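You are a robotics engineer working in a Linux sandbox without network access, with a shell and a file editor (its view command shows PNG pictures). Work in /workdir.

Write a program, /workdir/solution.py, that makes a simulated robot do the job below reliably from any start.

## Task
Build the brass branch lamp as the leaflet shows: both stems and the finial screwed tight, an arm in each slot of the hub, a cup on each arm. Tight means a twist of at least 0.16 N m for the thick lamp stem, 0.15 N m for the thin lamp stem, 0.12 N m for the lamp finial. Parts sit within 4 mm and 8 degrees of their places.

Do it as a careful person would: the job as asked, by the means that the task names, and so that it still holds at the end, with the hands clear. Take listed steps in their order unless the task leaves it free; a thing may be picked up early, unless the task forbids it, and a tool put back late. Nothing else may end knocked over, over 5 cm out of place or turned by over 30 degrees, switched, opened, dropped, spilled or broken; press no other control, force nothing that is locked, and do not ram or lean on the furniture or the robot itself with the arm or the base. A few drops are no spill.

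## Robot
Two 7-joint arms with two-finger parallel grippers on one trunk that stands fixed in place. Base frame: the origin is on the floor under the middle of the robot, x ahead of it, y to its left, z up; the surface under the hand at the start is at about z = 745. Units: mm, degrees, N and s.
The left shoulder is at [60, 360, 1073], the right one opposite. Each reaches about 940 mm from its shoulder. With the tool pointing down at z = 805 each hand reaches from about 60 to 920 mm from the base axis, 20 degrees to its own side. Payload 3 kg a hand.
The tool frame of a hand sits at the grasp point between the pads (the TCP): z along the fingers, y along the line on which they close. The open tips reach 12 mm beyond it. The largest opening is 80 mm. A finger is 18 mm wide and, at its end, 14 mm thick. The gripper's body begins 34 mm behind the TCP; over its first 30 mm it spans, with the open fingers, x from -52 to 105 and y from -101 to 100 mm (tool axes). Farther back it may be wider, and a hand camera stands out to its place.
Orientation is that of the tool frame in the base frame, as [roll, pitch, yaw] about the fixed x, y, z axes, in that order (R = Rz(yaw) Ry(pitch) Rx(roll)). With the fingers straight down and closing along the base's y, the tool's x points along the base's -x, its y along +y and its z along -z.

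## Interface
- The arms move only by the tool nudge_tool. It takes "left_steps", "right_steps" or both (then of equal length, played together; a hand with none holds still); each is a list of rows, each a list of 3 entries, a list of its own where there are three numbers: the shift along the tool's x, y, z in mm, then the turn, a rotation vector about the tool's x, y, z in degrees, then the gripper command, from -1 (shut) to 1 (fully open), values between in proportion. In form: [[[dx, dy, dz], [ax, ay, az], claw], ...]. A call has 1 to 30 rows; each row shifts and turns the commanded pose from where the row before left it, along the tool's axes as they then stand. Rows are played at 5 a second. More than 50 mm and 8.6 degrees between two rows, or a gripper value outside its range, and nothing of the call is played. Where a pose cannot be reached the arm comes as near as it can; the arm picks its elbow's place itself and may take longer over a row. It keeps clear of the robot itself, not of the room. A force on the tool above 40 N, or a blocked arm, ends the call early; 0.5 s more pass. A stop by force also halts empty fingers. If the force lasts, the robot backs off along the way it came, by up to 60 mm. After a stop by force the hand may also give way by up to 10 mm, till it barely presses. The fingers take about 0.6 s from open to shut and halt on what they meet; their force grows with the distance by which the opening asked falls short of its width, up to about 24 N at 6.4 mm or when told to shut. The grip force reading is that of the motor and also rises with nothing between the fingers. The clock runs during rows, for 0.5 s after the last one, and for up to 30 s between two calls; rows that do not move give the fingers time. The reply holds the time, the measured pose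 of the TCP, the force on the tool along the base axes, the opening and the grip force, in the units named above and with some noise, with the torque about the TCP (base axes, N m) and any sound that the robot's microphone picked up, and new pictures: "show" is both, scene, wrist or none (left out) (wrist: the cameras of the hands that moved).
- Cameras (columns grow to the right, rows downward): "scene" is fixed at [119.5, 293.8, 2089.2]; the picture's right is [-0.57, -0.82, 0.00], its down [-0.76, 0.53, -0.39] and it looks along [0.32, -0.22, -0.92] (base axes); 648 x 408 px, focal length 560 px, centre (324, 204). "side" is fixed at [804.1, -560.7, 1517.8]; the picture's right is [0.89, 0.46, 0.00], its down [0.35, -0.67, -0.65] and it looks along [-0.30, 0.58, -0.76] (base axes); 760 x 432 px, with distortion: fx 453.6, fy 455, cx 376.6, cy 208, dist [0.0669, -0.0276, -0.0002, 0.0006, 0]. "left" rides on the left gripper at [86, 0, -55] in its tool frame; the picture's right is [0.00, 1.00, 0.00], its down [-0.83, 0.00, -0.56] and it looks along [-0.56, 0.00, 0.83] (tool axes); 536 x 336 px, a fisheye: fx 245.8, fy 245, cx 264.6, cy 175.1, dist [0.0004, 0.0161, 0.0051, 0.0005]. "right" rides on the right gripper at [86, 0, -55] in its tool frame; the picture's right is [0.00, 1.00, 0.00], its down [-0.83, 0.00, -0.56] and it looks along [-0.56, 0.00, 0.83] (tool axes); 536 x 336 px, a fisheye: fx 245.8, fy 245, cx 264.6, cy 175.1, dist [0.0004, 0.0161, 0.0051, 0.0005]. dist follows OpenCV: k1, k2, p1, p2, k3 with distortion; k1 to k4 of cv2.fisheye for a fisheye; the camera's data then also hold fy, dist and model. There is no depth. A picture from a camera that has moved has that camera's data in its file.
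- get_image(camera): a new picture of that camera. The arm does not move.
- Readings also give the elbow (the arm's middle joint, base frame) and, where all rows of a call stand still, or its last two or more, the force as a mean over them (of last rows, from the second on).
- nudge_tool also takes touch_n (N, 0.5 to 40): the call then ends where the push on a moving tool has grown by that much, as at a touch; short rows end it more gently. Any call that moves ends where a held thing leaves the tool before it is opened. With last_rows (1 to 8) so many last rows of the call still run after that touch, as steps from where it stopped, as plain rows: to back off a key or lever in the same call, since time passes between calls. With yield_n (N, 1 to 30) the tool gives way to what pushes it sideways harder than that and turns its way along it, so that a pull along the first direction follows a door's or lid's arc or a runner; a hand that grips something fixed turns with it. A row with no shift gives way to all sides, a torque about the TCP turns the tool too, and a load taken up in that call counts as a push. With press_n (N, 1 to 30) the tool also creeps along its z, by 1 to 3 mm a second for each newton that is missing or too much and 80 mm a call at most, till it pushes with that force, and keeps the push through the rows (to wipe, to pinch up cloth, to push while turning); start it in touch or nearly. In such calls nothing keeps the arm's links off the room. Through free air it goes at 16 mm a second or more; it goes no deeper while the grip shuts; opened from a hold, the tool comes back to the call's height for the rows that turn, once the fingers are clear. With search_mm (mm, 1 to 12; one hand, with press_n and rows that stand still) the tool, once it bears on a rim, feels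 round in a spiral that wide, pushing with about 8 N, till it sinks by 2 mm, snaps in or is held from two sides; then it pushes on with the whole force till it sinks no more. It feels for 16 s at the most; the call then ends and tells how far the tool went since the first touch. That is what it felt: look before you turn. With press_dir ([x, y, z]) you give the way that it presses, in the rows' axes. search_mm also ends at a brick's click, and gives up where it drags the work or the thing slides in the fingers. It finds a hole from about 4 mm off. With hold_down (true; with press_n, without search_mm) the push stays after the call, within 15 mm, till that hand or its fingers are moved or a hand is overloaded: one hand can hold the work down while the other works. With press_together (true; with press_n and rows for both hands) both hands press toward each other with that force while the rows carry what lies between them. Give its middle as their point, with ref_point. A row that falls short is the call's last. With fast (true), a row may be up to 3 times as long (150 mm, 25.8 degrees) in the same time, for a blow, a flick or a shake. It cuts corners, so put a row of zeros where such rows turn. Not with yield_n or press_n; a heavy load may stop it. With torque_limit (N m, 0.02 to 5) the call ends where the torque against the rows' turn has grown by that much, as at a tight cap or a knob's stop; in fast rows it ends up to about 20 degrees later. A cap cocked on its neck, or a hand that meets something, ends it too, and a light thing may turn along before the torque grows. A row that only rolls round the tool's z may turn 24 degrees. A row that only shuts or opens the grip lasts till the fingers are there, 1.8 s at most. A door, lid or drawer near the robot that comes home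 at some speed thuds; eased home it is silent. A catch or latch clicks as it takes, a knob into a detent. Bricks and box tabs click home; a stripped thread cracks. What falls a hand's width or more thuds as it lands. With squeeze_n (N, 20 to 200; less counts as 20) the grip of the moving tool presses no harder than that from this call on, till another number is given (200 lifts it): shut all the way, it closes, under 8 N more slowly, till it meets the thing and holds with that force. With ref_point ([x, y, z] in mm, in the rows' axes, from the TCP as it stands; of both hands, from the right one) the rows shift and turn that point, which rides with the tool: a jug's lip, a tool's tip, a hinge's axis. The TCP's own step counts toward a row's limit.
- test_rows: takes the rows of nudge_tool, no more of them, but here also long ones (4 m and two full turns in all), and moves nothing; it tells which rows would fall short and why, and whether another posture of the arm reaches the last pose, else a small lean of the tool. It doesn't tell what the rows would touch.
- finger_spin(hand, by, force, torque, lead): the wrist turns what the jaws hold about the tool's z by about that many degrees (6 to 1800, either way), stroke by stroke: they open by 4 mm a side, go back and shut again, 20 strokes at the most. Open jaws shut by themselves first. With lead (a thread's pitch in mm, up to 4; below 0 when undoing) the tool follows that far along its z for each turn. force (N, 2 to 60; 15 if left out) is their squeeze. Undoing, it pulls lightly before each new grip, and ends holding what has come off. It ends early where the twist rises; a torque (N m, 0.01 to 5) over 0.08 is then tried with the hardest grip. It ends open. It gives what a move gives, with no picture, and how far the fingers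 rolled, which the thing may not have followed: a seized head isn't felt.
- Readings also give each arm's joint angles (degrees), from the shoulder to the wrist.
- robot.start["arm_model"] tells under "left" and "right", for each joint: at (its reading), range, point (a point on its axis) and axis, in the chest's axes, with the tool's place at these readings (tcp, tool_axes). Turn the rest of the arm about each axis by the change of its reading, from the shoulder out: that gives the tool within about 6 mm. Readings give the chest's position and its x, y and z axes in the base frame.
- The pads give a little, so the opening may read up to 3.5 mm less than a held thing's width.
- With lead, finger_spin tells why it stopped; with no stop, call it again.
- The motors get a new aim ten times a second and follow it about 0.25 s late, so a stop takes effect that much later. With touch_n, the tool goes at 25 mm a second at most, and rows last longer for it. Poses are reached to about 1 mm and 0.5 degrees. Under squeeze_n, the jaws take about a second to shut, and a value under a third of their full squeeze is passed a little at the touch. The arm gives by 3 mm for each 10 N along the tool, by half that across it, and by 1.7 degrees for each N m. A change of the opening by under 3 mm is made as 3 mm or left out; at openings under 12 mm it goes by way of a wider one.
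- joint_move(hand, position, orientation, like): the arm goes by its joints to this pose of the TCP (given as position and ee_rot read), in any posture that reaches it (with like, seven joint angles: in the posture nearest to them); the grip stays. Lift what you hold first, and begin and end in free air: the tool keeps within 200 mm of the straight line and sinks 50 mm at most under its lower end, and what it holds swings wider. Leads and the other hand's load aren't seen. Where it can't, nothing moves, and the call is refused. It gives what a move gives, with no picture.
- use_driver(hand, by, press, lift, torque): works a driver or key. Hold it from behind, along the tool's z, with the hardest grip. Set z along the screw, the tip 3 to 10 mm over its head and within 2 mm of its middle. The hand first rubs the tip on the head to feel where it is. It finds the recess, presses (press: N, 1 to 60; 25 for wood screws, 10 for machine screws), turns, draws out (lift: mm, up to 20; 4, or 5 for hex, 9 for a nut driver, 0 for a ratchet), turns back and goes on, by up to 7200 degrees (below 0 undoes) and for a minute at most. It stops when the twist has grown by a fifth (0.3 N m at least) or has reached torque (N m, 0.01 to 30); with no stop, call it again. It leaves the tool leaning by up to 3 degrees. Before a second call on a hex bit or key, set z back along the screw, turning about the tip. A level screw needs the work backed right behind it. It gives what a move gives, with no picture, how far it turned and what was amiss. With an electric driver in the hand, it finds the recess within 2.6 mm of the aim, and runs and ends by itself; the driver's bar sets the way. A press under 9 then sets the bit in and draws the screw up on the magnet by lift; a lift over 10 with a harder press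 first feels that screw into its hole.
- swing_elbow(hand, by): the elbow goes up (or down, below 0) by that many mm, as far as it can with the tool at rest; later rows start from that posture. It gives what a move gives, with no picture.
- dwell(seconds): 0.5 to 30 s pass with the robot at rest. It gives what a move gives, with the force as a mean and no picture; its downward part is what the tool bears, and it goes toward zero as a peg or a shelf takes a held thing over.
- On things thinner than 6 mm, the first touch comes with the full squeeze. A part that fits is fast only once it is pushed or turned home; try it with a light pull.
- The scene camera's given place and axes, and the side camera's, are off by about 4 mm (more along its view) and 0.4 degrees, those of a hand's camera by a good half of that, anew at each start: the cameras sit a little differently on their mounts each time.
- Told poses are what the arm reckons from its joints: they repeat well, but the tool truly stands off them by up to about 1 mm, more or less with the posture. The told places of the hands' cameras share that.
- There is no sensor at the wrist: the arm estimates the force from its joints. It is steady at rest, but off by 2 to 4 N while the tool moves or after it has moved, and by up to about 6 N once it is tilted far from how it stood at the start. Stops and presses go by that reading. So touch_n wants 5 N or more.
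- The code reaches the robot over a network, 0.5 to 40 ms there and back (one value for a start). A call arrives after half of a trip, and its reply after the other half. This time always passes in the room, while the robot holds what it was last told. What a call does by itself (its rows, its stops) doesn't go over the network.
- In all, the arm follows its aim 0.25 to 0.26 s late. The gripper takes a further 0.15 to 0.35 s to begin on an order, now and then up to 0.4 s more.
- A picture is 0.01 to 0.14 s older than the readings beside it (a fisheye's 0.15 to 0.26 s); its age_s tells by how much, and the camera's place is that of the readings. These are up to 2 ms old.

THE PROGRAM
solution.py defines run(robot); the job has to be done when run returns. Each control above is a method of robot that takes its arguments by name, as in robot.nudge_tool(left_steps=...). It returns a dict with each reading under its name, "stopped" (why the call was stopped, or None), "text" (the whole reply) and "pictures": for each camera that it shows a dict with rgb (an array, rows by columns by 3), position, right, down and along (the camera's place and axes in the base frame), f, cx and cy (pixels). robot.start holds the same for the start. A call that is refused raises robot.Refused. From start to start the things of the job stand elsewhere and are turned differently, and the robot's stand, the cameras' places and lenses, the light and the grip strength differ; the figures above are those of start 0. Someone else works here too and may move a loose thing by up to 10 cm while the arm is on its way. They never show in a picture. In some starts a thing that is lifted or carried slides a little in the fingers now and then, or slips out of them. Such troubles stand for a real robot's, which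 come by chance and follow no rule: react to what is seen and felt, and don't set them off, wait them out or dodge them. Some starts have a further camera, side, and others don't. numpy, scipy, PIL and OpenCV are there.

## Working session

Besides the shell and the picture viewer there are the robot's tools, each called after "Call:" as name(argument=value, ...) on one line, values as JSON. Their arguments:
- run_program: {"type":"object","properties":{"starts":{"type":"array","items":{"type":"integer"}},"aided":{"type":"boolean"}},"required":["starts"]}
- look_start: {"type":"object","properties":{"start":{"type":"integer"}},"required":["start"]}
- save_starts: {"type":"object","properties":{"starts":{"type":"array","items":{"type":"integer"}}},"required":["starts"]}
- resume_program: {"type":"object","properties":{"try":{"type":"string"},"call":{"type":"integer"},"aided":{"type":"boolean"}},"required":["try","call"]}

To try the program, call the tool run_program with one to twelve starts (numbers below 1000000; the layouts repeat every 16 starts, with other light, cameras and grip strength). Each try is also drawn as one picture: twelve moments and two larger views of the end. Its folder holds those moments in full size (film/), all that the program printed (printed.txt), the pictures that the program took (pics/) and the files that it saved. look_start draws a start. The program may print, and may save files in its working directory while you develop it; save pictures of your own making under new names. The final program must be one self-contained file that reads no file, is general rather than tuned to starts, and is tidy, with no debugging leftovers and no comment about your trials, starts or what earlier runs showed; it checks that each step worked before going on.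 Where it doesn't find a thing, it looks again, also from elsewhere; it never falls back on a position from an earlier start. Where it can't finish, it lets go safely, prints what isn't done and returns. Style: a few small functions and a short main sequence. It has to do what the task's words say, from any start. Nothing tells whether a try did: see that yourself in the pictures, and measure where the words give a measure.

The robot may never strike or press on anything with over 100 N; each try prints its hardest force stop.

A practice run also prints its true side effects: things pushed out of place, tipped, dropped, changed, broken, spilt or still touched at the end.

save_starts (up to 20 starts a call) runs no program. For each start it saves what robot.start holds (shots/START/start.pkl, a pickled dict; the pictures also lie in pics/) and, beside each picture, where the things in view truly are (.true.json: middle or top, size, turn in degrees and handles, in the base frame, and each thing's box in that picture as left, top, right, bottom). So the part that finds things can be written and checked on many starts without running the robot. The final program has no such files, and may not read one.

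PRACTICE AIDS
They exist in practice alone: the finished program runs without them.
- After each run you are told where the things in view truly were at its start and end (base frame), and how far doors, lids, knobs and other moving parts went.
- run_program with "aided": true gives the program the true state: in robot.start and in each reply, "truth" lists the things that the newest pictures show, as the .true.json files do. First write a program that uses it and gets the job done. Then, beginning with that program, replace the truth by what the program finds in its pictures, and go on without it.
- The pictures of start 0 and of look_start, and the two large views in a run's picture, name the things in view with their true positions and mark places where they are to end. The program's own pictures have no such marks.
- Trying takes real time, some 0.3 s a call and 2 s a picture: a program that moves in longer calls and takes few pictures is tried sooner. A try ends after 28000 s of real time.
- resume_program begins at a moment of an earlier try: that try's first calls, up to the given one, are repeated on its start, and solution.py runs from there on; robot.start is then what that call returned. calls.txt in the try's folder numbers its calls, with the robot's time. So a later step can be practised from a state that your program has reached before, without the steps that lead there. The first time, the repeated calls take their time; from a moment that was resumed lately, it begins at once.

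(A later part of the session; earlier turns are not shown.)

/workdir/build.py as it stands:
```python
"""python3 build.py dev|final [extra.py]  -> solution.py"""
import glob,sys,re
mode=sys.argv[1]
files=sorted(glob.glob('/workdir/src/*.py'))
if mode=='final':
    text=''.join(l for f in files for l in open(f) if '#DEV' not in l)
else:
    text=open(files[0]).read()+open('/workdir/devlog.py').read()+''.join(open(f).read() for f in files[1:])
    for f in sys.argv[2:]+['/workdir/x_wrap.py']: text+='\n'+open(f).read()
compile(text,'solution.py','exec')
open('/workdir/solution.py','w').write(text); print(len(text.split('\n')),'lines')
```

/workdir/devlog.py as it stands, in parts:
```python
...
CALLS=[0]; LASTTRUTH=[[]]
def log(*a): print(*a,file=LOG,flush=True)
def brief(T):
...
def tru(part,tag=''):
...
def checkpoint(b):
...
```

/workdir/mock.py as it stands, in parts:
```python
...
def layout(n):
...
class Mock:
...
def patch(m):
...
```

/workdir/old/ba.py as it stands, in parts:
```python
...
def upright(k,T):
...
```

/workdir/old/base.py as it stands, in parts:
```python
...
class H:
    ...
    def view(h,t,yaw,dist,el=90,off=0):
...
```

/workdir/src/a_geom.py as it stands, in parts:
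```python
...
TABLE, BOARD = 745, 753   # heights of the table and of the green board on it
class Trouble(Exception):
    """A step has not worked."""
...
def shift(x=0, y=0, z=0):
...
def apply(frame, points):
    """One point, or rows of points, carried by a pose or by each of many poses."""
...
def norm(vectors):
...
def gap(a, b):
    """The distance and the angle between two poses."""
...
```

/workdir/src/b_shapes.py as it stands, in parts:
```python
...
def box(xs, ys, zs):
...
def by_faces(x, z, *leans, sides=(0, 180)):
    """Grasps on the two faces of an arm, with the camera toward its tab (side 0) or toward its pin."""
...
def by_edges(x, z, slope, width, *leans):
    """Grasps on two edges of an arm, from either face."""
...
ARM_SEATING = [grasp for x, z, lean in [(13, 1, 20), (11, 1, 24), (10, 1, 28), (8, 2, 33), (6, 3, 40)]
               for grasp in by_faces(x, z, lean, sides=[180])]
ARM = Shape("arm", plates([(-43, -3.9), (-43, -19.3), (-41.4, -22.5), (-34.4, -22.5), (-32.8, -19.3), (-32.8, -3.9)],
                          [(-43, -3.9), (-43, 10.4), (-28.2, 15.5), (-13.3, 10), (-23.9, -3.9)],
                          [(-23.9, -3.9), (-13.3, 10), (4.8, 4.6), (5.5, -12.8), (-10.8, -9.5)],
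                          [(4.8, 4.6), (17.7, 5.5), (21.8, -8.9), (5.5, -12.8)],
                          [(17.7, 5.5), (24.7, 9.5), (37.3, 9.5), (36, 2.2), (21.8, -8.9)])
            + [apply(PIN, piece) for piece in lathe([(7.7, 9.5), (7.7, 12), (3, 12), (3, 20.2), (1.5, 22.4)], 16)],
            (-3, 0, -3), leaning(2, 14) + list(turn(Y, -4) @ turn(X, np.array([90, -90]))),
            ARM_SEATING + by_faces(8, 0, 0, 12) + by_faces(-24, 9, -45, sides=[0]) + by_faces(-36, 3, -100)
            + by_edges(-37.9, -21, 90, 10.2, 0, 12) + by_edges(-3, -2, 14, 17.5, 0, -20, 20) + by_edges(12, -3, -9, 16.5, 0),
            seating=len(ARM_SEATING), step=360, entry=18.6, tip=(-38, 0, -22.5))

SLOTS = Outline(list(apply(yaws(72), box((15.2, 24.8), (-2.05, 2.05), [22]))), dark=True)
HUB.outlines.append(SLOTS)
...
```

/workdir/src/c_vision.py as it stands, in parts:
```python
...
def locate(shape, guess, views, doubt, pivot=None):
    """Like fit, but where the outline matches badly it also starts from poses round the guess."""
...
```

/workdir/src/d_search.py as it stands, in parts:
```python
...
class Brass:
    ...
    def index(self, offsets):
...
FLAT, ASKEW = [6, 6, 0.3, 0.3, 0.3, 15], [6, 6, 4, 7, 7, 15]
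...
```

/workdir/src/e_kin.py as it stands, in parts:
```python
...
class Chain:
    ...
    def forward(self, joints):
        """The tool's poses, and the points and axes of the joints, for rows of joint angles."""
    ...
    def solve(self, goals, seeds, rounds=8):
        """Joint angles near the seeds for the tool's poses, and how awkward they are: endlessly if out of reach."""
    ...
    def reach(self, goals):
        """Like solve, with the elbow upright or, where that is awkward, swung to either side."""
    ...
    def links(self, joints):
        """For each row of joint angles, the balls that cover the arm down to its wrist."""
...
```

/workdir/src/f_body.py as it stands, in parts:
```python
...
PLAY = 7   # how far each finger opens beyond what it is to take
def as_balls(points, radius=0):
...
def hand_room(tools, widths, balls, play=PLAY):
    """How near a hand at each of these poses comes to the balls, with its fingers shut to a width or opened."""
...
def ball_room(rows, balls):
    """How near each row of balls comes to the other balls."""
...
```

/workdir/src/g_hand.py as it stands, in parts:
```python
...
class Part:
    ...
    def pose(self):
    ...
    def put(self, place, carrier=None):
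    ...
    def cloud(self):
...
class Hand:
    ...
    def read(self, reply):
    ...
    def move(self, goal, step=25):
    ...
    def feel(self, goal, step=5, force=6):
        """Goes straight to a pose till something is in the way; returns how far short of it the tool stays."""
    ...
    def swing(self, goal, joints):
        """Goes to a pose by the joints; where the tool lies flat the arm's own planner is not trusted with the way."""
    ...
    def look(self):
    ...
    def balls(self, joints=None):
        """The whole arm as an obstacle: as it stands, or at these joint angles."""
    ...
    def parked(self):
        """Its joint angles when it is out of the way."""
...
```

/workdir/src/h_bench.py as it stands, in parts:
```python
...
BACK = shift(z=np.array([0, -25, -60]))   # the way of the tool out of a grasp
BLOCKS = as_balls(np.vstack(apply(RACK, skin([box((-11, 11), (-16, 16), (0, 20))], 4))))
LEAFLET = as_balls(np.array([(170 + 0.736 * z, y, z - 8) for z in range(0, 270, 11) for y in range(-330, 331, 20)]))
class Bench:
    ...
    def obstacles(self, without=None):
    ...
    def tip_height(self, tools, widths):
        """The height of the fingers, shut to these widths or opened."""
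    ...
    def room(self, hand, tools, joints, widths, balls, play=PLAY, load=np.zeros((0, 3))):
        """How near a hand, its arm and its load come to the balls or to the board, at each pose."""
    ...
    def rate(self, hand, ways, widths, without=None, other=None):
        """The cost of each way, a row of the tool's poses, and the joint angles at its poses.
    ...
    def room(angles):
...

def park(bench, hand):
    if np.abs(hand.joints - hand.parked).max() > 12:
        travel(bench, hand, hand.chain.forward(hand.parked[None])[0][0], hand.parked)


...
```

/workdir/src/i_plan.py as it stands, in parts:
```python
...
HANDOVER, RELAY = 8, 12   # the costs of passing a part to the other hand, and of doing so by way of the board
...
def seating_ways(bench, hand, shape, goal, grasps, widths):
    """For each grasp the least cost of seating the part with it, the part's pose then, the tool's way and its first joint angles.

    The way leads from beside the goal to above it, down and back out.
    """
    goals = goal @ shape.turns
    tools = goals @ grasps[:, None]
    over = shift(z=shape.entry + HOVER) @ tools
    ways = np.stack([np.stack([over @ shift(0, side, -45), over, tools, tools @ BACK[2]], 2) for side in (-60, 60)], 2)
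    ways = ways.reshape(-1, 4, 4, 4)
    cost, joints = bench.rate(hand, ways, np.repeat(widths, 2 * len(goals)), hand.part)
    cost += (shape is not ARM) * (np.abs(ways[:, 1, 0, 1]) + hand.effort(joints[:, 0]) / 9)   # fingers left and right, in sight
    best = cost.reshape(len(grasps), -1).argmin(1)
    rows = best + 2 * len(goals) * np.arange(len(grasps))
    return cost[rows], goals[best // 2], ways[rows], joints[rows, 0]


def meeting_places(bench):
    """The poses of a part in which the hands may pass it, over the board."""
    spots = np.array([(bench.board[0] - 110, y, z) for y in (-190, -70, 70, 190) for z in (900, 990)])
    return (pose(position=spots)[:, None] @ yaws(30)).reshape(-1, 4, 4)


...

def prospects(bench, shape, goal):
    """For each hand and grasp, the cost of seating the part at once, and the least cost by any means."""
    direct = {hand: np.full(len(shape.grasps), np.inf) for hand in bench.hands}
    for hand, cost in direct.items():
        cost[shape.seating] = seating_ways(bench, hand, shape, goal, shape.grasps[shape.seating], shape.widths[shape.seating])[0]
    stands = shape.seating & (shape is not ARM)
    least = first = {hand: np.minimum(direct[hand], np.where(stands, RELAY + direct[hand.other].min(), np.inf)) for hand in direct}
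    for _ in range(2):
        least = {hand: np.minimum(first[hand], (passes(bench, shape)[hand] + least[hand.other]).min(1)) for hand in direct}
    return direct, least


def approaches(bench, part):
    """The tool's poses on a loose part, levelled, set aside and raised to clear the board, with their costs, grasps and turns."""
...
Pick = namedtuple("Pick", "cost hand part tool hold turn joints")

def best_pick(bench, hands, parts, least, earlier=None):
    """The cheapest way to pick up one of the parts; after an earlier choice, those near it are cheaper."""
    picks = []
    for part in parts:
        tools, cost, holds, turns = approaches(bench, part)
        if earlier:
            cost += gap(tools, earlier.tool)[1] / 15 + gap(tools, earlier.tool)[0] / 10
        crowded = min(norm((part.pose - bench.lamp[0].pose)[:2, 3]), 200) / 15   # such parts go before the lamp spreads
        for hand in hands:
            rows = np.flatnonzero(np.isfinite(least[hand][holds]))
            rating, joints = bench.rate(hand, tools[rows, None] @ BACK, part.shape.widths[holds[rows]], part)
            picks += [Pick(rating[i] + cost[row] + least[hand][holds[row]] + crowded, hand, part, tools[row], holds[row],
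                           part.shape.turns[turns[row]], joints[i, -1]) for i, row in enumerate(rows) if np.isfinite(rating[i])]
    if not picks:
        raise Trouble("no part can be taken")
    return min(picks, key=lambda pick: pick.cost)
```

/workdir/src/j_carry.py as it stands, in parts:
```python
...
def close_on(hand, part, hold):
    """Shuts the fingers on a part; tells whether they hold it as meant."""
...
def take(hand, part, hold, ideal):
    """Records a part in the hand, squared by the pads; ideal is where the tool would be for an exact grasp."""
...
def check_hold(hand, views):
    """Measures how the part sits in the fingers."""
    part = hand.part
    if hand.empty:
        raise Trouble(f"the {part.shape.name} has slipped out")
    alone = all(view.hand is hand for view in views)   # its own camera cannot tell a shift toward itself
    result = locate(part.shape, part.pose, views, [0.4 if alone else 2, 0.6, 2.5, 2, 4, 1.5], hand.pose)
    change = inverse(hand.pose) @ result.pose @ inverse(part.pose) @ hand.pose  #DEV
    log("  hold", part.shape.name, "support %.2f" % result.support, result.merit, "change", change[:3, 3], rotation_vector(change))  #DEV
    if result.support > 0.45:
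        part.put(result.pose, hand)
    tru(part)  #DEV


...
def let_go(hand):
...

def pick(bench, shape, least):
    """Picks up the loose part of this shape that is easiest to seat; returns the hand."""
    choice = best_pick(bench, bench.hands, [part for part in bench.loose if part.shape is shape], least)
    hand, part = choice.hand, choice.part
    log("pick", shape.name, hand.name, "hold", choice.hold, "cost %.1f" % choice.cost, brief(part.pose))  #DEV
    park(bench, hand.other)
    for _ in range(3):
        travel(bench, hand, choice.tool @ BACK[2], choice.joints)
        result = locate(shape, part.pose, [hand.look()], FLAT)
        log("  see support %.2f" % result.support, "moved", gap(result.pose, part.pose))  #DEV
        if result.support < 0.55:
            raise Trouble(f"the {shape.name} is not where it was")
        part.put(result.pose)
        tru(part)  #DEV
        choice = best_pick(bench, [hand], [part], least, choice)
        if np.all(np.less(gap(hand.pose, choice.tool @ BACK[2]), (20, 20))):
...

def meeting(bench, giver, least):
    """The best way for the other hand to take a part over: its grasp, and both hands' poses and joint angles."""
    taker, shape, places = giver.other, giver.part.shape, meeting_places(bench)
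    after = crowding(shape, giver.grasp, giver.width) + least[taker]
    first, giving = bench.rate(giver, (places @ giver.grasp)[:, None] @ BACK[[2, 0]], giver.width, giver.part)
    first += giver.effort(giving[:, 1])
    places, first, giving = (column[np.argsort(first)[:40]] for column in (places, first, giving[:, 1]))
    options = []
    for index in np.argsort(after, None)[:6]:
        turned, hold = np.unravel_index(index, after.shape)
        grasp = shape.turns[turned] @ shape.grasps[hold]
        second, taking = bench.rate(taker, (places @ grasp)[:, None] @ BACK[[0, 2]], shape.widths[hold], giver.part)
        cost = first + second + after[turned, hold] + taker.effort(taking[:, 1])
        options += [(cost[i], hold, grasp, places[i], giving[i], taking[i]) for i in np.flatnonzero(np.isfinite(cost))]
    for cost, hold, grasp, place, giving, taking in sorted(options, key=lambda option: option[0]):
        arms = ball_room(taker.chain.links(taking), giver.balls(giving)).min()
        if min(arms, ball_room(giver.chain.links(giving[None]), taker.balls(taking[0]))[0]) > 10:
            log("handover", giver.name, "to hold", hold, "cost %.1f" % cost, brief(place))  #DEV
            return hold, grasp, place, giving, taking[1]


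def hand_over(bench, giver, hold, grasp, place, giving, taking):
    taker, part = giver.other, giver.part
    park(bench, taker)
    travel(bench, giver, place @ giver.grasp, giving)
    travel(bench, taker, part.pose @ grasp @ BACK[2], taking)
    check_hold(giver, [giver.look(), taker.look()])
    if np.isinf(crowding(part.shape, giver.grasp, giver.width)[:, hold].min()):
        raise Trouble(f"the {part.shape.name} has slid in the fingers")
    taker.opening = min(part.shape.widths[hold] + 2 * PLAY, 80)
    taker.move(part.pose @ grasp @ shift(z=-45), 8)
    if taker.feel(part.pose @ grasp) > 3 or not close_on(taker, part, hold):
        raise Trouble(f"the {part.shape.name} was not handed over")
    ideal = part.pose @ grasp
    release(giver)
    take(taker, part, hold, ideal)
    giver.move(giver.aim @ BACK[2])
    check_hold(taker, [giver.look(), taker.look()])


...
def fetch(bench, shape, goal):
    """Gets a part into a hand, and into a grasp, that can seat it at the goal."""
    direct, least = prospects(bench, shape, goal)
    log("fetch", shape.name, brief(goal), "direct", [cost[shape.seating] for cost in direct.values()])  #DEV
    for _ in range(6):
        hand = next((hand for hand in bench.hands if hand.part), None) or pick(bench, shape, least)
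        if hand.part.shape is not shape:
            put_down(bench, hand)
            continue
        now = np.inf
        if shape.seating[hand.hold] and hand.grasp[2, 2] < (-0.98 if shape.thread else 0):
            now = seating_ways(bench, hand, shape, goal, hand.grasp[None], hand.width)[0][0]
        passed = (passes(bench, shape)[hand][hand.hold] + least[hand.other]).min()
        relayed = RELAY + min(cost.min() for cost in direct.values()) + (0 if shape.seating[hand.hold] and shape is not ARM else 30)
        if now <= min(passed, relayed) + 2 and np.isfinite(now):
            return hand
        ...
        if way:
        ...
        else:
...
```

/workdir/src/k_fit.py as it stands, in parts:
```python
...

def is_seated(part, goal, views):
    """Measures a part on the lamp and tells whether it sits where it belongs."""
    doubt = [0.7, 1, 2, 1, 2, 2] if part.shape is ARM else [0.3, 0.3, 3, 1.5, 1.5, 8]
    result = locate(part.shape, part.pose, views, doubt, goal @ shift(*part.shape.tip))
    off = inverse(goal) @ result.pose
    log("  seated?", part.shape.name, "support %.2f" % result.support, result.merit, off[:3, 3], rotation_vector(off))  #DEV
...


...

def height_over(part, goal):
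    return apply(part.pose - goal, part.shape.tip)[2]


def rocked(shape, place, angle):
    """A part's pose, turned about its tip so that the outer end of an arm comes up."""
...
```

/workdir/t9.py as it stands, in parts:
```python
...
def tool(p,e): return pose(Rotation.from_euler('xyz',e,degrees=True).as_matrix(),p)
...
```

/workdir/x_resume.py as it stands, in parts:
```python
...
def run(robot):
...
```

```bash
cd /workdir && python3 - <<'EOF'
p='src/j_carry.py'; s=open(p).read()
s=s.replace('''    alone = all(view.hand is hand for view in views)   # its own camera cannot tell a shift toward itself
    result = locate(part.shape, part.pose, views, [0.4 if alone else 2, 0.6, 2.5, 2, 4, 1.5], hand.pose)
''','''    alone = all(view.hand is hand for view in views)   # its own camera judges distance badly, and tells only of a clear slide
    result = locate(part.shape, part.pose, views, [1 if alone else 2, 0.6, 2.5, 2, 4, 1.5], hand.pose)
''')
s=s.replace('''    if result.support > 0.45:
        part.put(result.pose, hand)
''','''    if result.support > 0.45 and not (alone and np.less(gap(result.pose @ hand.grasp, hand.pose), (3, 5)).all()):
        part.put(result.pose, hand)
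''')
open(p,'w').write(s)
p='src/k_fit.py'; s=open(p).read()
s=s.replace('''    doubt = [0.7, 1, 2, 1, 2, 2] if part.shape is ARM else [0.3, 0.3, 3, 1.5, 1.5, 8]
    result = locate(part.shape, part.pose, views, doubt, goal @ shift(*part.shape.tip))
''','''    doubt = [0.4, 0.4, 3, 0.7, 1.5, 1] if part.shape is ARM else [0.4, 0.4, 3, 1.5, 1.5, 8]
    guess = shift(z=np.clip(height_over(part, goal), 0, part.shape.entry)) @ goal
    result = locate(part.shape, guess, views, doubt, guess @ shift(*part.shape.tip))
''')
h=s[s.index('def height_over'):s.index('def rocked')]
s=s.replace(h,'').replace('def is_seated',h+'def is_seated')
open(p,'w').write(s)
p='src/i_plan.py'; s=open(p).read()
s=s.replace('''    best = cost.reshape(len(grasps), -1).argmin(1)
''','''    crossing = (bench.lamp[0].pose - goal)[1, 3] * np.sign(hand.chain.points[0, 1])
    cost += np.clip(crossing / 2 - 5, 0, 20)   # an arm that reaches past the lamp leaves the other no room to watch
    best = cost.reshape(len(grasps), -1).argmin(1)
''')
s=s.replace("    for _ in range(2):\n        least =","    for _ in range(3):\n        least =")
open(p,'w').write(s)
EOF
cat v/allmock.txt | grep -v "sim.*{}"
```

```text
      1 --- start 0 [671.  79.]
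      1 arm: the right hand finds no clear route
      1 mounted 16
      1 --- start 1 [671.  79.]
      1 arm: the left hand finds no clear route
      1 arm: the right hand finds no clear route
     10 arm: no part can be taken
      1 mounted 12
      1    sim 1086 s, calls 592, pics 196, real 26 s {(251, 'l', 'dish'): -14.4, (251, 'l', 'thin stem'): -5.9, (253, 'l', 'dish'): -15.0}
      1 --- start 2 [671. 129.]
     10 arm: no part can be taken
      1 mounted 12
      1 --- start 3 [571.  79.]
      1 mounted 16
      1    sim 1071 s, calls 534, pics 160, real 31 s {(415, 'l', 'dish'): -1.5}
      1 --- start 4 [571.  79.]
     20 arm: the right hand finds no clear route
      5 cup: the right hand finds no clear route
      1 mounted 7
      1 --- start 5 [571.  79.]
      1 mounted 16
      1 --- start 6 [621.  29.]
     10 arm: the left hand finds no clear route
      1 mounted 12
      1 --- start 7 [671.  79.]
      5 thick stem: no part can be taken
      1 Not done: the thick stem is not mounted
      1 mounted 1
      1 --- start 8 [621.  29.]
      1 mounted 16
      1 --- start 9 [671. -21.]
      5 arm: no part can be taken
      1 mounted 14
      1    sim 1025 s, calls 522, pics 162, real 29 s {(369, 'l', 'other'): -5.9, (371, 'l', 'other'): -7.0}
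      1 --- start 10 [571.  29.]
      5 arm: no part can be taken
      1 mounted 14
      1 --- start 11 [671.  29.]
      5 arm: the left hand finds no clear route
      1 mounted 14
      1    sim 1102 s, calls 555, pics 167, real 29 s {(243, 'r', 'other'): -9.8, (245, 'r', 'other'): -17.0}
      1 --- start 12 [571. 129.]
      5 arm: no part can be taken
      1 mounted 14
      1 --- start 13 [621. 129.]
      1 mounted 16
      1 --- start 14 [571.  79.]
     10 arm: the left hand finds no clear route
      1 mounted 12
      1 --- start 15 [621.  29.]
      5 thin stem: the right hand finds no clear route
      1 Not done: the thin stem is not mounted
      1 mounted 3
```

```bash
cd /workdir && cat > diag.py <<'EOF'
"""mock up to the first trouble, then explain"""
import mock,sys,dev,traceback
from mock import *
def which(bench,hand,tool,q,w,without,play=0):
    out=[]
    things=[(p.shape.name+('*' if p in bench.lamp else ''),as_balls(p.cloud)) for p in bench.loose+bench.lamp if p is not without]+[('blocks',BLOCKS+[*bench.board,BOARD,0]),('leaflet',LEAFLET+[*bench.board,BOARD,0]),('other',hand.other.balls())]
    L=hand.chain.links(q[None])
    for n,b in things:
        a,c=hand_room(tool[None],w,b,play)[0],ball_room(L,b)[0]
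        if min(a,c)<14: out.append('%s %s%.0f'%(n,'hand' if a<c else 'link',min(a,c)))
    return out
def stop(bench):
    raise SystemExit
dev.recover=stop
_t=dev.travel
def travel(bench,hand,goal,joints):
    try: _t(bench,hand,goal,joints)
    except Trouble:
        print(' caller',traceback.extract_stack()[-2].name,hand.name,hand.part and hand.part.shape.name,'\n from',brief(hand.pose),hand.joints.round(),which(bench,hand,hand.pose,hand.joints,hand.width,None),'\n to  ',brief(goal),joints.round(),which(bench,hand,goal,joints,hand.width,None),'\n other',brief(hand.other.pose),'lamp',bench.lamp[0].pose[:2,3]); raise
dev.travel=travel
_b=dev.best_pick
def best_pick(bench,hands,parts,least,earlier=None):
    try: return _b(bench,hands,parts,least,earlier)
    except Trouble:
        print(' lamp',bench.lamp[0].pose[:2,3],len(bench.lamp),'least',[np.isfinite(v).sum() for v in least.values()],'earlier',earlier is not None)
        for part in parts:
            print(' part',brief(part.pose)); tools,cost,holds,turns=approaches(bench,part)
            for hand in hands:
                q,aw=hand.chain.reach(tools); ok=np.isfinite(aw); w=part.shape.widths[holds]
                r=np.full(len(tools),-99.); r[ok]=bench.room(hand,tools[ok],q[ok],w[ok],bench.obstacles(part))
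                for i in np.argsort(-r)[:2]:
                    if ok[i]: print('   ',hand.name,'hold',holds[i],'least %.0f room %.1f'%(least[hand][holds[i]],r[i]),which(bench,hand,tools[i],q[i],w[i],part,PLAY))
                print('   ',hand.name,'reachable',ok.sum(),'of',len(ok))
        raise
dev.best_pick=best_pick
for n in map(int,sys.argv[1:]):
    m=Mock(n); patch(m); dev.CALLS[0]=0; print('--- start',n,m.board)
    try: dev.run(m)
    except SystemExit: pass
    if m.hits: print(m.hits[:3])
EOF
cat > alldiag.sh <<'EOF'
export OMP_NUM_THREADS=1 OPENBLAS_NUM_THREADS=1
(MLOG=v/m1.log python3 diag.py ${1:-0 1 2 3 4 5 6 7} > v/o1.txt 2>&1 &  MLOG=v/m2.log python3 diag.py ${2:-8 9 10 11 12 13 14 15} > v/o2.txt 2>&1; wait); cat v/o1.txt v/o2.txt | sed 's/  */ /g' | cut -c1-200
EOF
bash alldiag.sh
```

```text
--- start 0 [671. 79.]
mounted 16
--- start 1 [671. 79.]
 caller park left None 
 from [ 523.1 -121.3 956.8] yaw 90.0 tilt 78.0 [ 36. 34. -5. 118. 125. 88. 25.] [] 
 to [ 487.1 419.9 1070.8] yaw -146.8 tilt 180.0 [ -8. -20. 0. 140. 0. 60. 25.] [] 
 other [ 571.6 -186.6 990.3] yaw 4.1 tilt 151.1 lamp [646.46 79.65]
arm: the left hand finds no clear route
--- start 2 [671. 129.]
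 lamp [646.5 128.4] 9 least [np.int64(27), np.int64(27)] earlier False
 part [542.7 175.8 758.2] yaw -134.6 tilt 89.9
 left hold 34 least 35 room -0.5 ['thick stem* hand14', 'hub* hand-0', 'thin stem* hand14', 'other link-57']
 left hold 35 least 35 room -0.5 ['thick stem* hand14', 'hub* hand-0', 'thin stem* hand14', 'other link-57']
 left reachable 54 of 54
 right hold 34 least 24 room -0.5 ['thick stem* hand14', 'hub* hand-0', 'thin stem* hand14', 'other link-13']
 right hold 35 least 20 room -0.5 ['thick stem* hand14', 'hub* hand-0', 'thin stem* hand14', 'other link-13']
 right reachable 48 of 54
 part [523.3 380.6 754.5] yaw -122.7 tilt 90.1
 left hold 34 least 35 room -4.0 ['blocks hand-4', 'other link2']
 left hold 35 least 35 room -4.0 ['blocks hand-4', 'other link2']
 left reachable 12 of 12
 right reachable 0 of 12
arm: no part can be taken
--- start 3 [571. 79.]
mounted 16
--- start 4 [571. 79.]
 lamp [591.03 78.52] 9 least [np.int64(27), np.int64(27)] earlier False
 part [485.1 314.7 778. ] yaw 175.6 tilt 90.1
 left hold 35 least 35 room 0.7 ['blocks hand1']
 left hold 35 least 35 room 0.7 ['blocks hand1']
 left reachable 60 of 60
 right hold 34 least 23 room 0.7 ['blocks hand1', 'other link-49']
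 right hold 35 least 20 room 0.7 ['blocks hand1', 'other link-47']
 right reachable 26 of 60
 part [636.4 333. 771.5] yaw -39.5 tilt 2.1
 left hold 1 least 35 room -2.3 ['blocks hand-2', 'leaflet hand7']
 left hold 0 least 26 room -2.8 ['blocks hand-3', 'leaflet hand7']
 left reachable 30 of 30
 right reachable 0 of 30
arm: no part can be taken
--- start 5 [571. 79.]
mounted 16
--- start 6 [621. 29.]
 caller hand_over left None 
 from [ 487.3 420. 1070.5] yaw 95.8 tilt 180.0 [ -8. -20. 0. 140. 0. 60. -92.] [] 
 to [ 415.9 -190. 982.6] yaw 180.0 tilt 80.0 [ 75. 33. 0. 114. -108. 90. -32.] ['other link5'] 
 other [ 524.1 -182. 987.2] yaw 0.0 tilt 90.0 lamp [641.33 29.09]
arm: the left hand finds no clear route
--- start 7 [671. 79.]
 lamp [691.4 78.91] 1 least [np.int64(3), np.int64(3)] earlier False
 part [ 591.8 -235.6 770.3] yaw -1.5 tilt 89.9
 left hold 3 least 12 room -4.0 ['cup hand11', 'cup hand5', 'cup hand-4', 'other link-53']
 left hold 3 least 12 room -5.7 ['cup hand10', 'cup hand5', 'cup hand-6', 'other link-52']
 left reachable 3 of 9
 right hold 1 least 10 room -3.8 ['cup hand-4']
 right hold 3 least 12 room -4.0 ['cup hand11', 'cup hand5', 'cup hand-4']
 right reachable 9 of 9
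thick stem: no part can be taken
--- start 8 [621. 29.]
mounted 16
--- start 9 [671. -21.]
 caller park right None 
 from [561.5 115. 956.5] yaw 60.0 tilt 78.0 [ 16. 33. 22. 122. 152. 73. -178.] ['dish* hand2'] 
 to [ 487. -420. 1070.5] yaw -10.1 tilt 180.0 [ -8. -20. 0. 140. 0. 60. -178.] [] 
 other [581.8 178. 999. ] yaw -30.0 tilt 135.0 lamp [645.87 -20.76]
arm: the right hand finds no clear route
[(266, 'l', 'other', -1.4), (266, 'l', 'other', -1.4), (266, 'l', 'other', -1.4)]
--- start 10 [571. 29.]
 lamp [591. 29.] 10 least [np.int64(27), np.int64(27)] earlier False
 part [525.2 288.9 758.1] yaw -46.0 tilt 90.0
 left hold 12 least 15 room -0.5 ['blocks hand-0']
 left hold 13 least 15 room -0.5 ['blocks hand-0']
 left reachable 48 of 48
 right hold 12 least 15 room -0.5 ['blocks hand-0', 'other link-57']
 right hold 13 least 15 room -0.5 ['blocks hand-0', 'other link-57']
 right reachable 36 of 48
arm: no part can be taken
--- start 11 [671. 29.]
 caller hand_over left None 
 from [ 487.1 419.9 1070.5] yaw 102.0 tilt 180.0 [ -8. -20. -0. 140. 0. 60. -86.] [] 
 to [ 478.7 -237.5 982.6] yaw -150.0 tilt 80.0 [ 73. 60. 0. 67. -91. 106. -54.] [] 
 other [ 567.2 -175. 984.6] yaw 30.0 tilt 99.8 lamp [646.41 28.88]
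arm: the left hand finds no clear route
[(243, 'r', 'other', -7.6), (243, 'r', 'other', -8.7), (243, 'r', 'other', -9.8)]
--- start 12 [571. 129.]
 lamp [591.72 129.03] 10 least [np.int64(27), np.int64(27)] earlier False
 part [690.4 356.9 767. ] yaw -125.0 tilt 13.8
 left hold 6 least 21 room -3.0 ['blocks hand-3', 'leaflet hand9']
 left hold 5 least inf room -3.0 ['blocks hand-3', 'leaflet hand9']
 left reachable 18 of 30
 right reachable 0 of 30
arm: no part can be taken
--- start 13 [621. 129.]
mounted 16
--- start 14 [571. 79.]
 caller hand_over left None 
 from [ 487.5 419.9 1070.7] yaw 89.9 tilt 180.0 [ -8. -20. 0. 140. 0. 60. -98.] [] 
 to [ 365.9 -190. 982.6] yaw 180.0 tilt 80.0 [ 80. 31. 0. 116. -104. 93. -32.] [] 
 other [ 473.1 -184.4 987. ] yaw 0.0 tilt 90.0 lamp [591.16 78.3 ]
arm: the left hand finds no clear route
--- start 15 [621. 29.]
 caller park right None 
 from [463.6 97.4 995.5] yaw 150.0 tilt 62.0 [ 71. 44. -2. 104. -97. 118. -37.] [] 
 to [ 486.8 -420. 1070.7] yaw -151.5 tilt 180.0 [ -8. -20. 0. 140. 0. 60. -37.] [] 
 other [ 511. 70. 1056.] yaw -30.0 tilt 180.0 lamp [641.17 29.33]
thin stem: the right hand finds no clear route
```

```bash
cd /workdir && cat > t11.py <<'EOF'
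from mock import *
ims=[]
for n,c in ((2,(560,230)),(2,(550,370)),(4,(500,315)),(4,(640,325)),(10,(530,280)),(12,(680,360)),(7,(590,-230)),(1,(560,200))):
    bd,parts=layout(n); im=np.full((480,480,3),255,np.uint8); s=2.4
    def px(p): return (int(240-(p[1]-c[1])*s),int(240-(p[0]-c[0])*s))
    cv2.rectangle(im,px(bd+(160,400)),px(bd-(160,400)),(0,150,0),1)
    for p in BLOCKS[:,:2]+bd: cv2.circle(im,px(p),1,(150,150,150),-1)
    for q in parts:
        for p in apply(q.T,q.shape.cloud): cv2.circle(im,px(p),2,(0,int(np.clip((p[2]-745)*5,0,220)),230),-1)
    cv2.putText(im,str(n),(5,20),0,.7,(0,0,0),2); cv2.rectangle(im,(0,0),(479,479),(0,0,0)); ims.append(im)
cv2.imwrite('v/a.png',np.vstack([np.hstack(ims[:4]),np.hstack(ims[4:])]))
EOF
python3 t11.py
```

```text
(no output)
```

View /workdir/v/a.png

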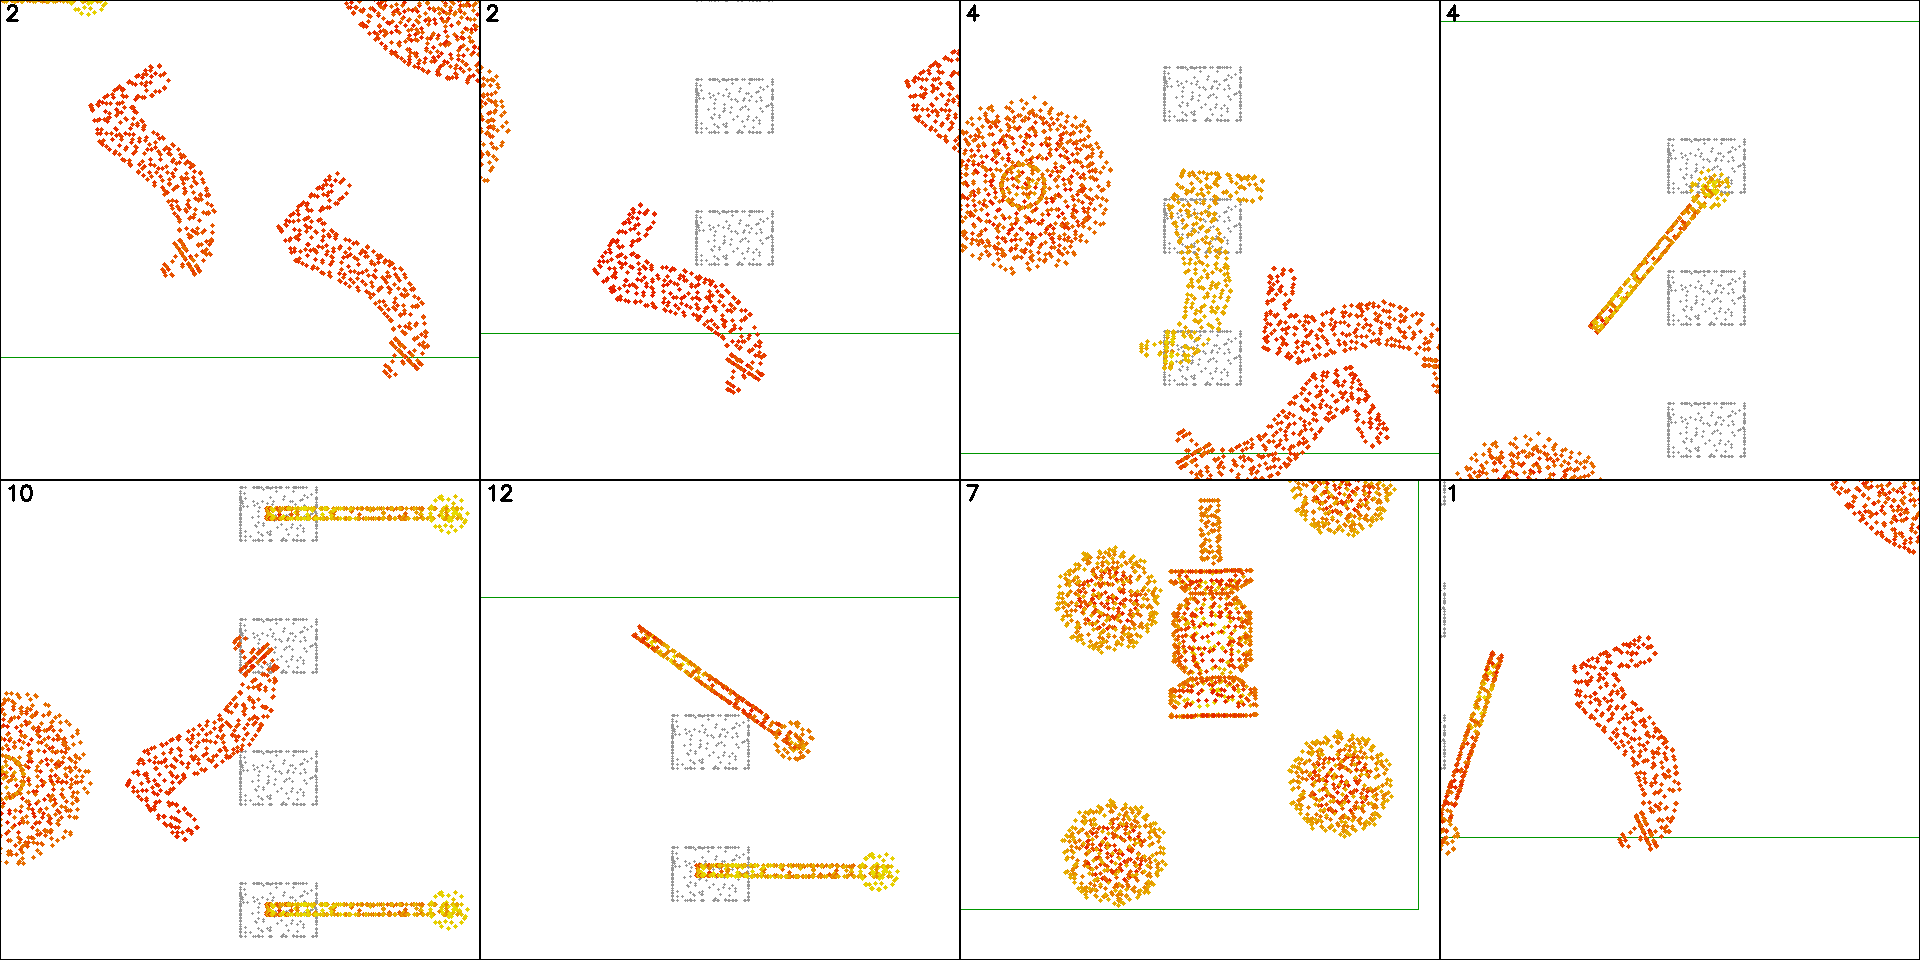

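```bash
cd /workdir && python3 - <<'EOF'
p='src/b_shapes.py'; s=open(p).read()
old=s[s.index("            ARM_SEATING + by_faces(8, 0, 0, 12)"):s.index("            seating=len(ARM_SEATING)")]
new='''            ARM_SEATING + by_faces(8, 0, 0, 12) + by_faces(-24, 9, -45, sides=[0]) + by_faces(-36, 3, -100)
            + by_faces(-28, 15, -14) + by_faces(-10, 6, -14)
            + by_edges(-37.9, -21, 90, 9.5, 0, 12, -25) + by_edges(-3, -2, 14, 17.5, 0, -20, 20) + by_edges(12, -3, -9, 16.5, 0)
            + by_edges(-24, 5, 12, 19, 0) + by_edges(32, 22, 90, 6, 0),
'''
s=s.replace(old,new); open(p,'w').write(s)

p='src/i_plan.py'; s=open(p).read()
s=s.replace('''    stands = shape.seating & (shape is not ARM)
    least = first = {hand: np.minimum(direct[hand], np.where(stands, RELAY + direct[hand.other].min(), np.inf)) for hand in direct}
''','''    relayed = relay_cost(shape, direct)
    least = first = {hand: np.minimum(direct[hand], relayed) for hand in direct}
''')
s=s.replace('''def prospects(''','''def relay_cost(shape, direct):
    """For each grasp, the cost of setting the part down and picking it up anew: small if it then stands upright."""
    return RELAY + min(cost.min() for cost in direct.values()) + np.where(shape.seating & (shape is not ARM), 0, 35)


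def prospects(''')
s=s.replace('''    if not picks:
        raise Trouble("no part can be taken")
    return min(picks, key=lambda pick: pick.cost)
''','''    return min(picks, key=lambda pick: pick.cost, default=None)


def next_pick(bench, shape, least):
    """The best pick of a part of this shape or, if all are hemmed in, of the nearest part that may be in the way."""
    parts = [part for part in bench.loose if part.shape is shape]
    choice = best_pick(bench, bench.hands, parts, least)
    distances = {other: min((cdist(part.cloud[::4], other.cloud[::4]).min() for part in parts), default=np.inf)
                 for other in bench.loose if other not in parts}
    for other in sorted(distances, key=distances.get):
        if not choice and distances[other] < 80:
            choice = best_pick(bench, bench.hands, [other])
    if not choice:
        raise Trouble(f"no {shape.name} can be taken")
    return choice
''')
s=s.replace('''def best_pick(bench, hands, parts, least, earlier=None):
    """The cheapest way to pick up one of the parts; after an earlier choice, those near it are cheaper."""''','''def best_pick(bench, hands, parts, least=None, earlier=None):
    """The cheapest way to pick up one of the parts, given the later costs of each grasp; those near an earlier choice are cheaper."""''')
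s=s.replace('''            rows = np.flatnonzero(np.isfinite(least[hand][holds]))
            rating, joints = bench.rate(hand, tools[rows, None] @ BACK, part.shape.widths[holds[rows]], part)
            picks += [Pick(rating[i] + cost[row] + least[hand][holds[row]] + crowded, hand, part, tools[row], holds[row],
                           part.shape.turns[turns[row]], joints[i, -1]) for i, row in enumerate(rows) if np.isfinite(rating[i])]
''','''            rating, joints = bench.rate(hand, tools[:, None] @ BACK, part.shape.widths[holds], part)
            rating += cost + crowded + (least[hand][holds] if least else 0)
            picks += [Pick(rating[i], hand, part, tools[i], holds[i], part.shape.turns[turns[i]], joints[i, -1])
                      for i in np.flatnonzero(np.isfinite(rating))]
''')
s=s.replace("for z in (900, 990)])","for z in (900, 990, 1080)])")
open(p,'w').write(s)

p='src/j_carry.py'; s=open(p).read()
a=s.index('def pick('); b=s.index('def meeting(')
s=s[:a]+'''def pick(bench, choice, least=None):
    """Looks at the chosen part from close by, adjusts the grasp to it and lifts it; returns the hand."""
    hand, part, shape = choice.hand, choice.part, choice.part.shape
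    log("pick", shape.name, hand.name, "hold", choice.hold, "cost %.1f" % choice.cost, brief(part.pose))  #DEV
    park(bench, hand.other)
    for _ in range(3):
        travel(bench, hand, choice.tool @ BACK[2], choice.joints)
        result = locate(shape, part.pose, [hand.look()], FLAT)
        log("  see support %.2f" % result.support, "moved", gap(result.pose, part.pose))  #DEV
        part.put(result.pose)
        tru(part)  #DEV
        choice = result.support > 0.55 and best_pick(bench, [hand], [part], least, choice)
        if not choice:
            raise Trouble(f"the {shape.name} is not where it was")
        if np.less(gap(hand.pose, choice.tool @ BACK[2]), (20, 20)).all():
            break
    width = shape.widths[choice.hold]
    hand.opening = min(width + 2 * PLAY, 80)
    hand.move(choice.tool @ BACK[1], 12)
    low = bench.tip_height(choice.tool[None], np.array([width]))[0] < 1.5
    short = hand.feel(choice.tool @ shift(z=1.5 * low), 3)
    log("  short %.1f" % short, "low", low)  #DEV
    if short > 4.5 or not close_on(hand, part, choice.hold):
        let_go(hand)
        raise Trouble(f"the {shape.name} was not gripped")
    bench.loose.remove(part)
    take(hand, part, choice.hold, part.pose @ choice.turn @ shape.grasps[choice.hold])
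    hand.move(shift(z=35) @ hand.aim, 12)
    check_hold(hand, [hand.look()])
    return hand


'''+s[b:]
s=s.replace('''        hand = next((hand for hand in bench.hands if hand.part), None) or pick(bench, shape, least)
''','''        hand = next((hand for hand in bench.hands if hand.part), None)
        if not hand:
            choice = next_pick(bench, shape, least)
            hand = pick(bench, choice, least if choice.part.shape is shape else None)
''')
s=s.replace("        relayed = RELAY + min(cost.min() for cost in direct.values()) + (0 if shape.seating[hand.hold] and shape is not ARM else 30)\n","        relayed = relay_cost(shape, direct)[hand.hold]\n")
s=s.replace('''        raise Trouble(f"the {part.shape.name} was not handed over")''','''        let_go(taker)
        raise Trouble(f"the {part.shape.name} was not handed over")''')
s=s.replace("    for _ in range(6):\n        hand = next","    for _ in range(8):\n        hand = next")
open(p,'w').write(s)

p='src/h_bench.py'; s=open(p).read()
a=s.index('def travel('); b=s.index('def park(')
s=s[:a]+'''def cheapest_route(stations, risk):
    """The stations between the first and the second on the cheapest route, or None; risks are weighed only when needed."""
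    costs, weighed = 30 + (np.abs(stations[:, None] - stations) * [2, 2, 1, 2, 1, 1, 1]).max(2), set()
    while len(weighed) < 700:
        totals, onward = dijkstra(costs.T, indices=1, return_predecessors=True)
        if np.isinf(totals[0]):
            break
        route = [0]
        while route[-1] != 1:
            route.append(onward[route[-1]])
        legs = set(zip(route, route[1:])) - weighed
        if not legs:
            log("  travel vias", len(route) - 2, "of", len(stations), "checked", len(weighed), "cost %.0f" % totals[0])  #DEV
            return stations[route[1:-1]]
        for leg in legs:
            costs[leg] += risk(*stations[list(leg)])
        weighed |= legs


def travel(bench, hand, goal, joints):
    """Takes a hand through free air to a pose, by the quickest route that keeps clear of everything."""
    balls = np.vstack([bench.obstacles(hand.part)[::3], hand.other.balls()])
    load = apply(hand.part.offset, hand.part.shape.cloud[::8]) if hand.part else np.zeros((0, 3))

    def room(angles):
        tools = hand.chain.forward(angles)[0]
        tips = bench.tip_height(tools, np.full(len(tools), hand.width))
        return np.minimum(bench.room(hand, tools, angles, hand.width, balls, 0, load), tips), tools[:, :3, 3]

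    def around(place, seed):
        steps = box((-70, 0), (0, 130 * np.sign(hand.chain.points[0, 1])), (0, 50, 110, 190))[1:]
        angles, awkward = hand.chain.solve(np.array([*shift(*steps.T) @ place, place @ BACK[2]]), seed)
        return angles[np.isfinite(awkward) & (np.abs(angles - seed).max(1) < 80)]

    def risk(first, last):
        rooms, spots = room(np.linspace(first, last, 4 + int(np.abs(first - last).max() / 5)))
        lack = (np.minimum(22, (end_rooms + 0.3 * cdist(spots, places)).min(1)) - 4 - rooms).max()
        bulge = norm(spots - np.linspace(spots[0], spots[-1], len(spots))).max()
        sag = min(spots[0, 2], spots[-1, 2]) - spots[:, 2].min()
        return np.inf if lack > 9 or bulge > 150 or sag > 35 else 40 * max(lack, 0)

    ends = np.array([hand.joints, joints])
    end_rooms, places = room(ends)
    vias = np.vstack([around(hand.pose, hand.joints), around(goal, joints), ends.mean(0), (*hand.parked[:6], ends[:, 6].mean())])
    for count in (0, 100, 250):   # where the plain stations are not enough, others are scattered between the ends
        blends = np.random.default_rng(count).dirichlet([0.4, 0.4, 0.2], (count, 7)) @ np.vstack([ends, hand.parked])
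        strays = np.random.default_rng(count).normal(np.diagonal(blends, 0, 1, 2), (12, 12, 0, 12, 12, 12, 12))
        stations = np.vstack([vias, np.clip(strays, hand.chain.low, hand.chain.high)])
        rooms, spots = room(stations)
        inside = (np.abs(spots - (560, 0, 1030)) < (260, 560, 230)).all(1)
        route = cheapest_route(np.vstack([ends, stations[(rooms > 15) & inside]]), risk)
        if route is not None:
            for via in route:
                hand.swing(hand.chain.forward(via[None])[0][0], via)
            return hand.swing(goal, joints)
    raise Trouble(f"the {hand.name} hand finds no clear route")


'''+s[b:]
open(p,'w').write(s)
EOF
cat > x_survey.py <<'EOF'
def finish(bench):
    checkpoint(bench); print(len(bench.lamp),len(bench.loose))
EOF
python3 - <<'EOF'
p='/workdir/diag.py'; s=open(p).read()
s=s.replace('''_b=dev.best_pick
def best_pick(bench,hands,parts,least,earlier=None):
    try: return _b(bench,hands,parts,least,earlier)
    except Trouble:
''','''_b=dev.next_pick
def next_pick(bench,shape,least):
    try: return _b(bench,shape,least)
    except Trouble:
        parts=[p for p in bench.loose if p.shape is shape]; hands=bench.hands; earlier=None
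''').replace("dev.best_pick=best_pick","dev.next_pick=next_pick")
s=s.replace("    if m.hits: print(m.hits[:3])","    print('  sim %.0f cpu %.0f'%(m.t,time.time()-t),{h[:3]:h[3] for h in sorted(m.hits,key=lambda h:-np.min(h[3]))})").replace("m=Mock(n);","t=time.time(); m=Mock(n);")
open(p,'w').write(s)
EOF
python3 diag.py 3 && python3 build.py dev x_survey.py; (bash alldiag.sh > v/alldiag.txt 2>&1 &)
```

```text
--- start 3 [571.  79.]
mounted 16
  sim 1095 cpu 36 {}
1563 lines
```

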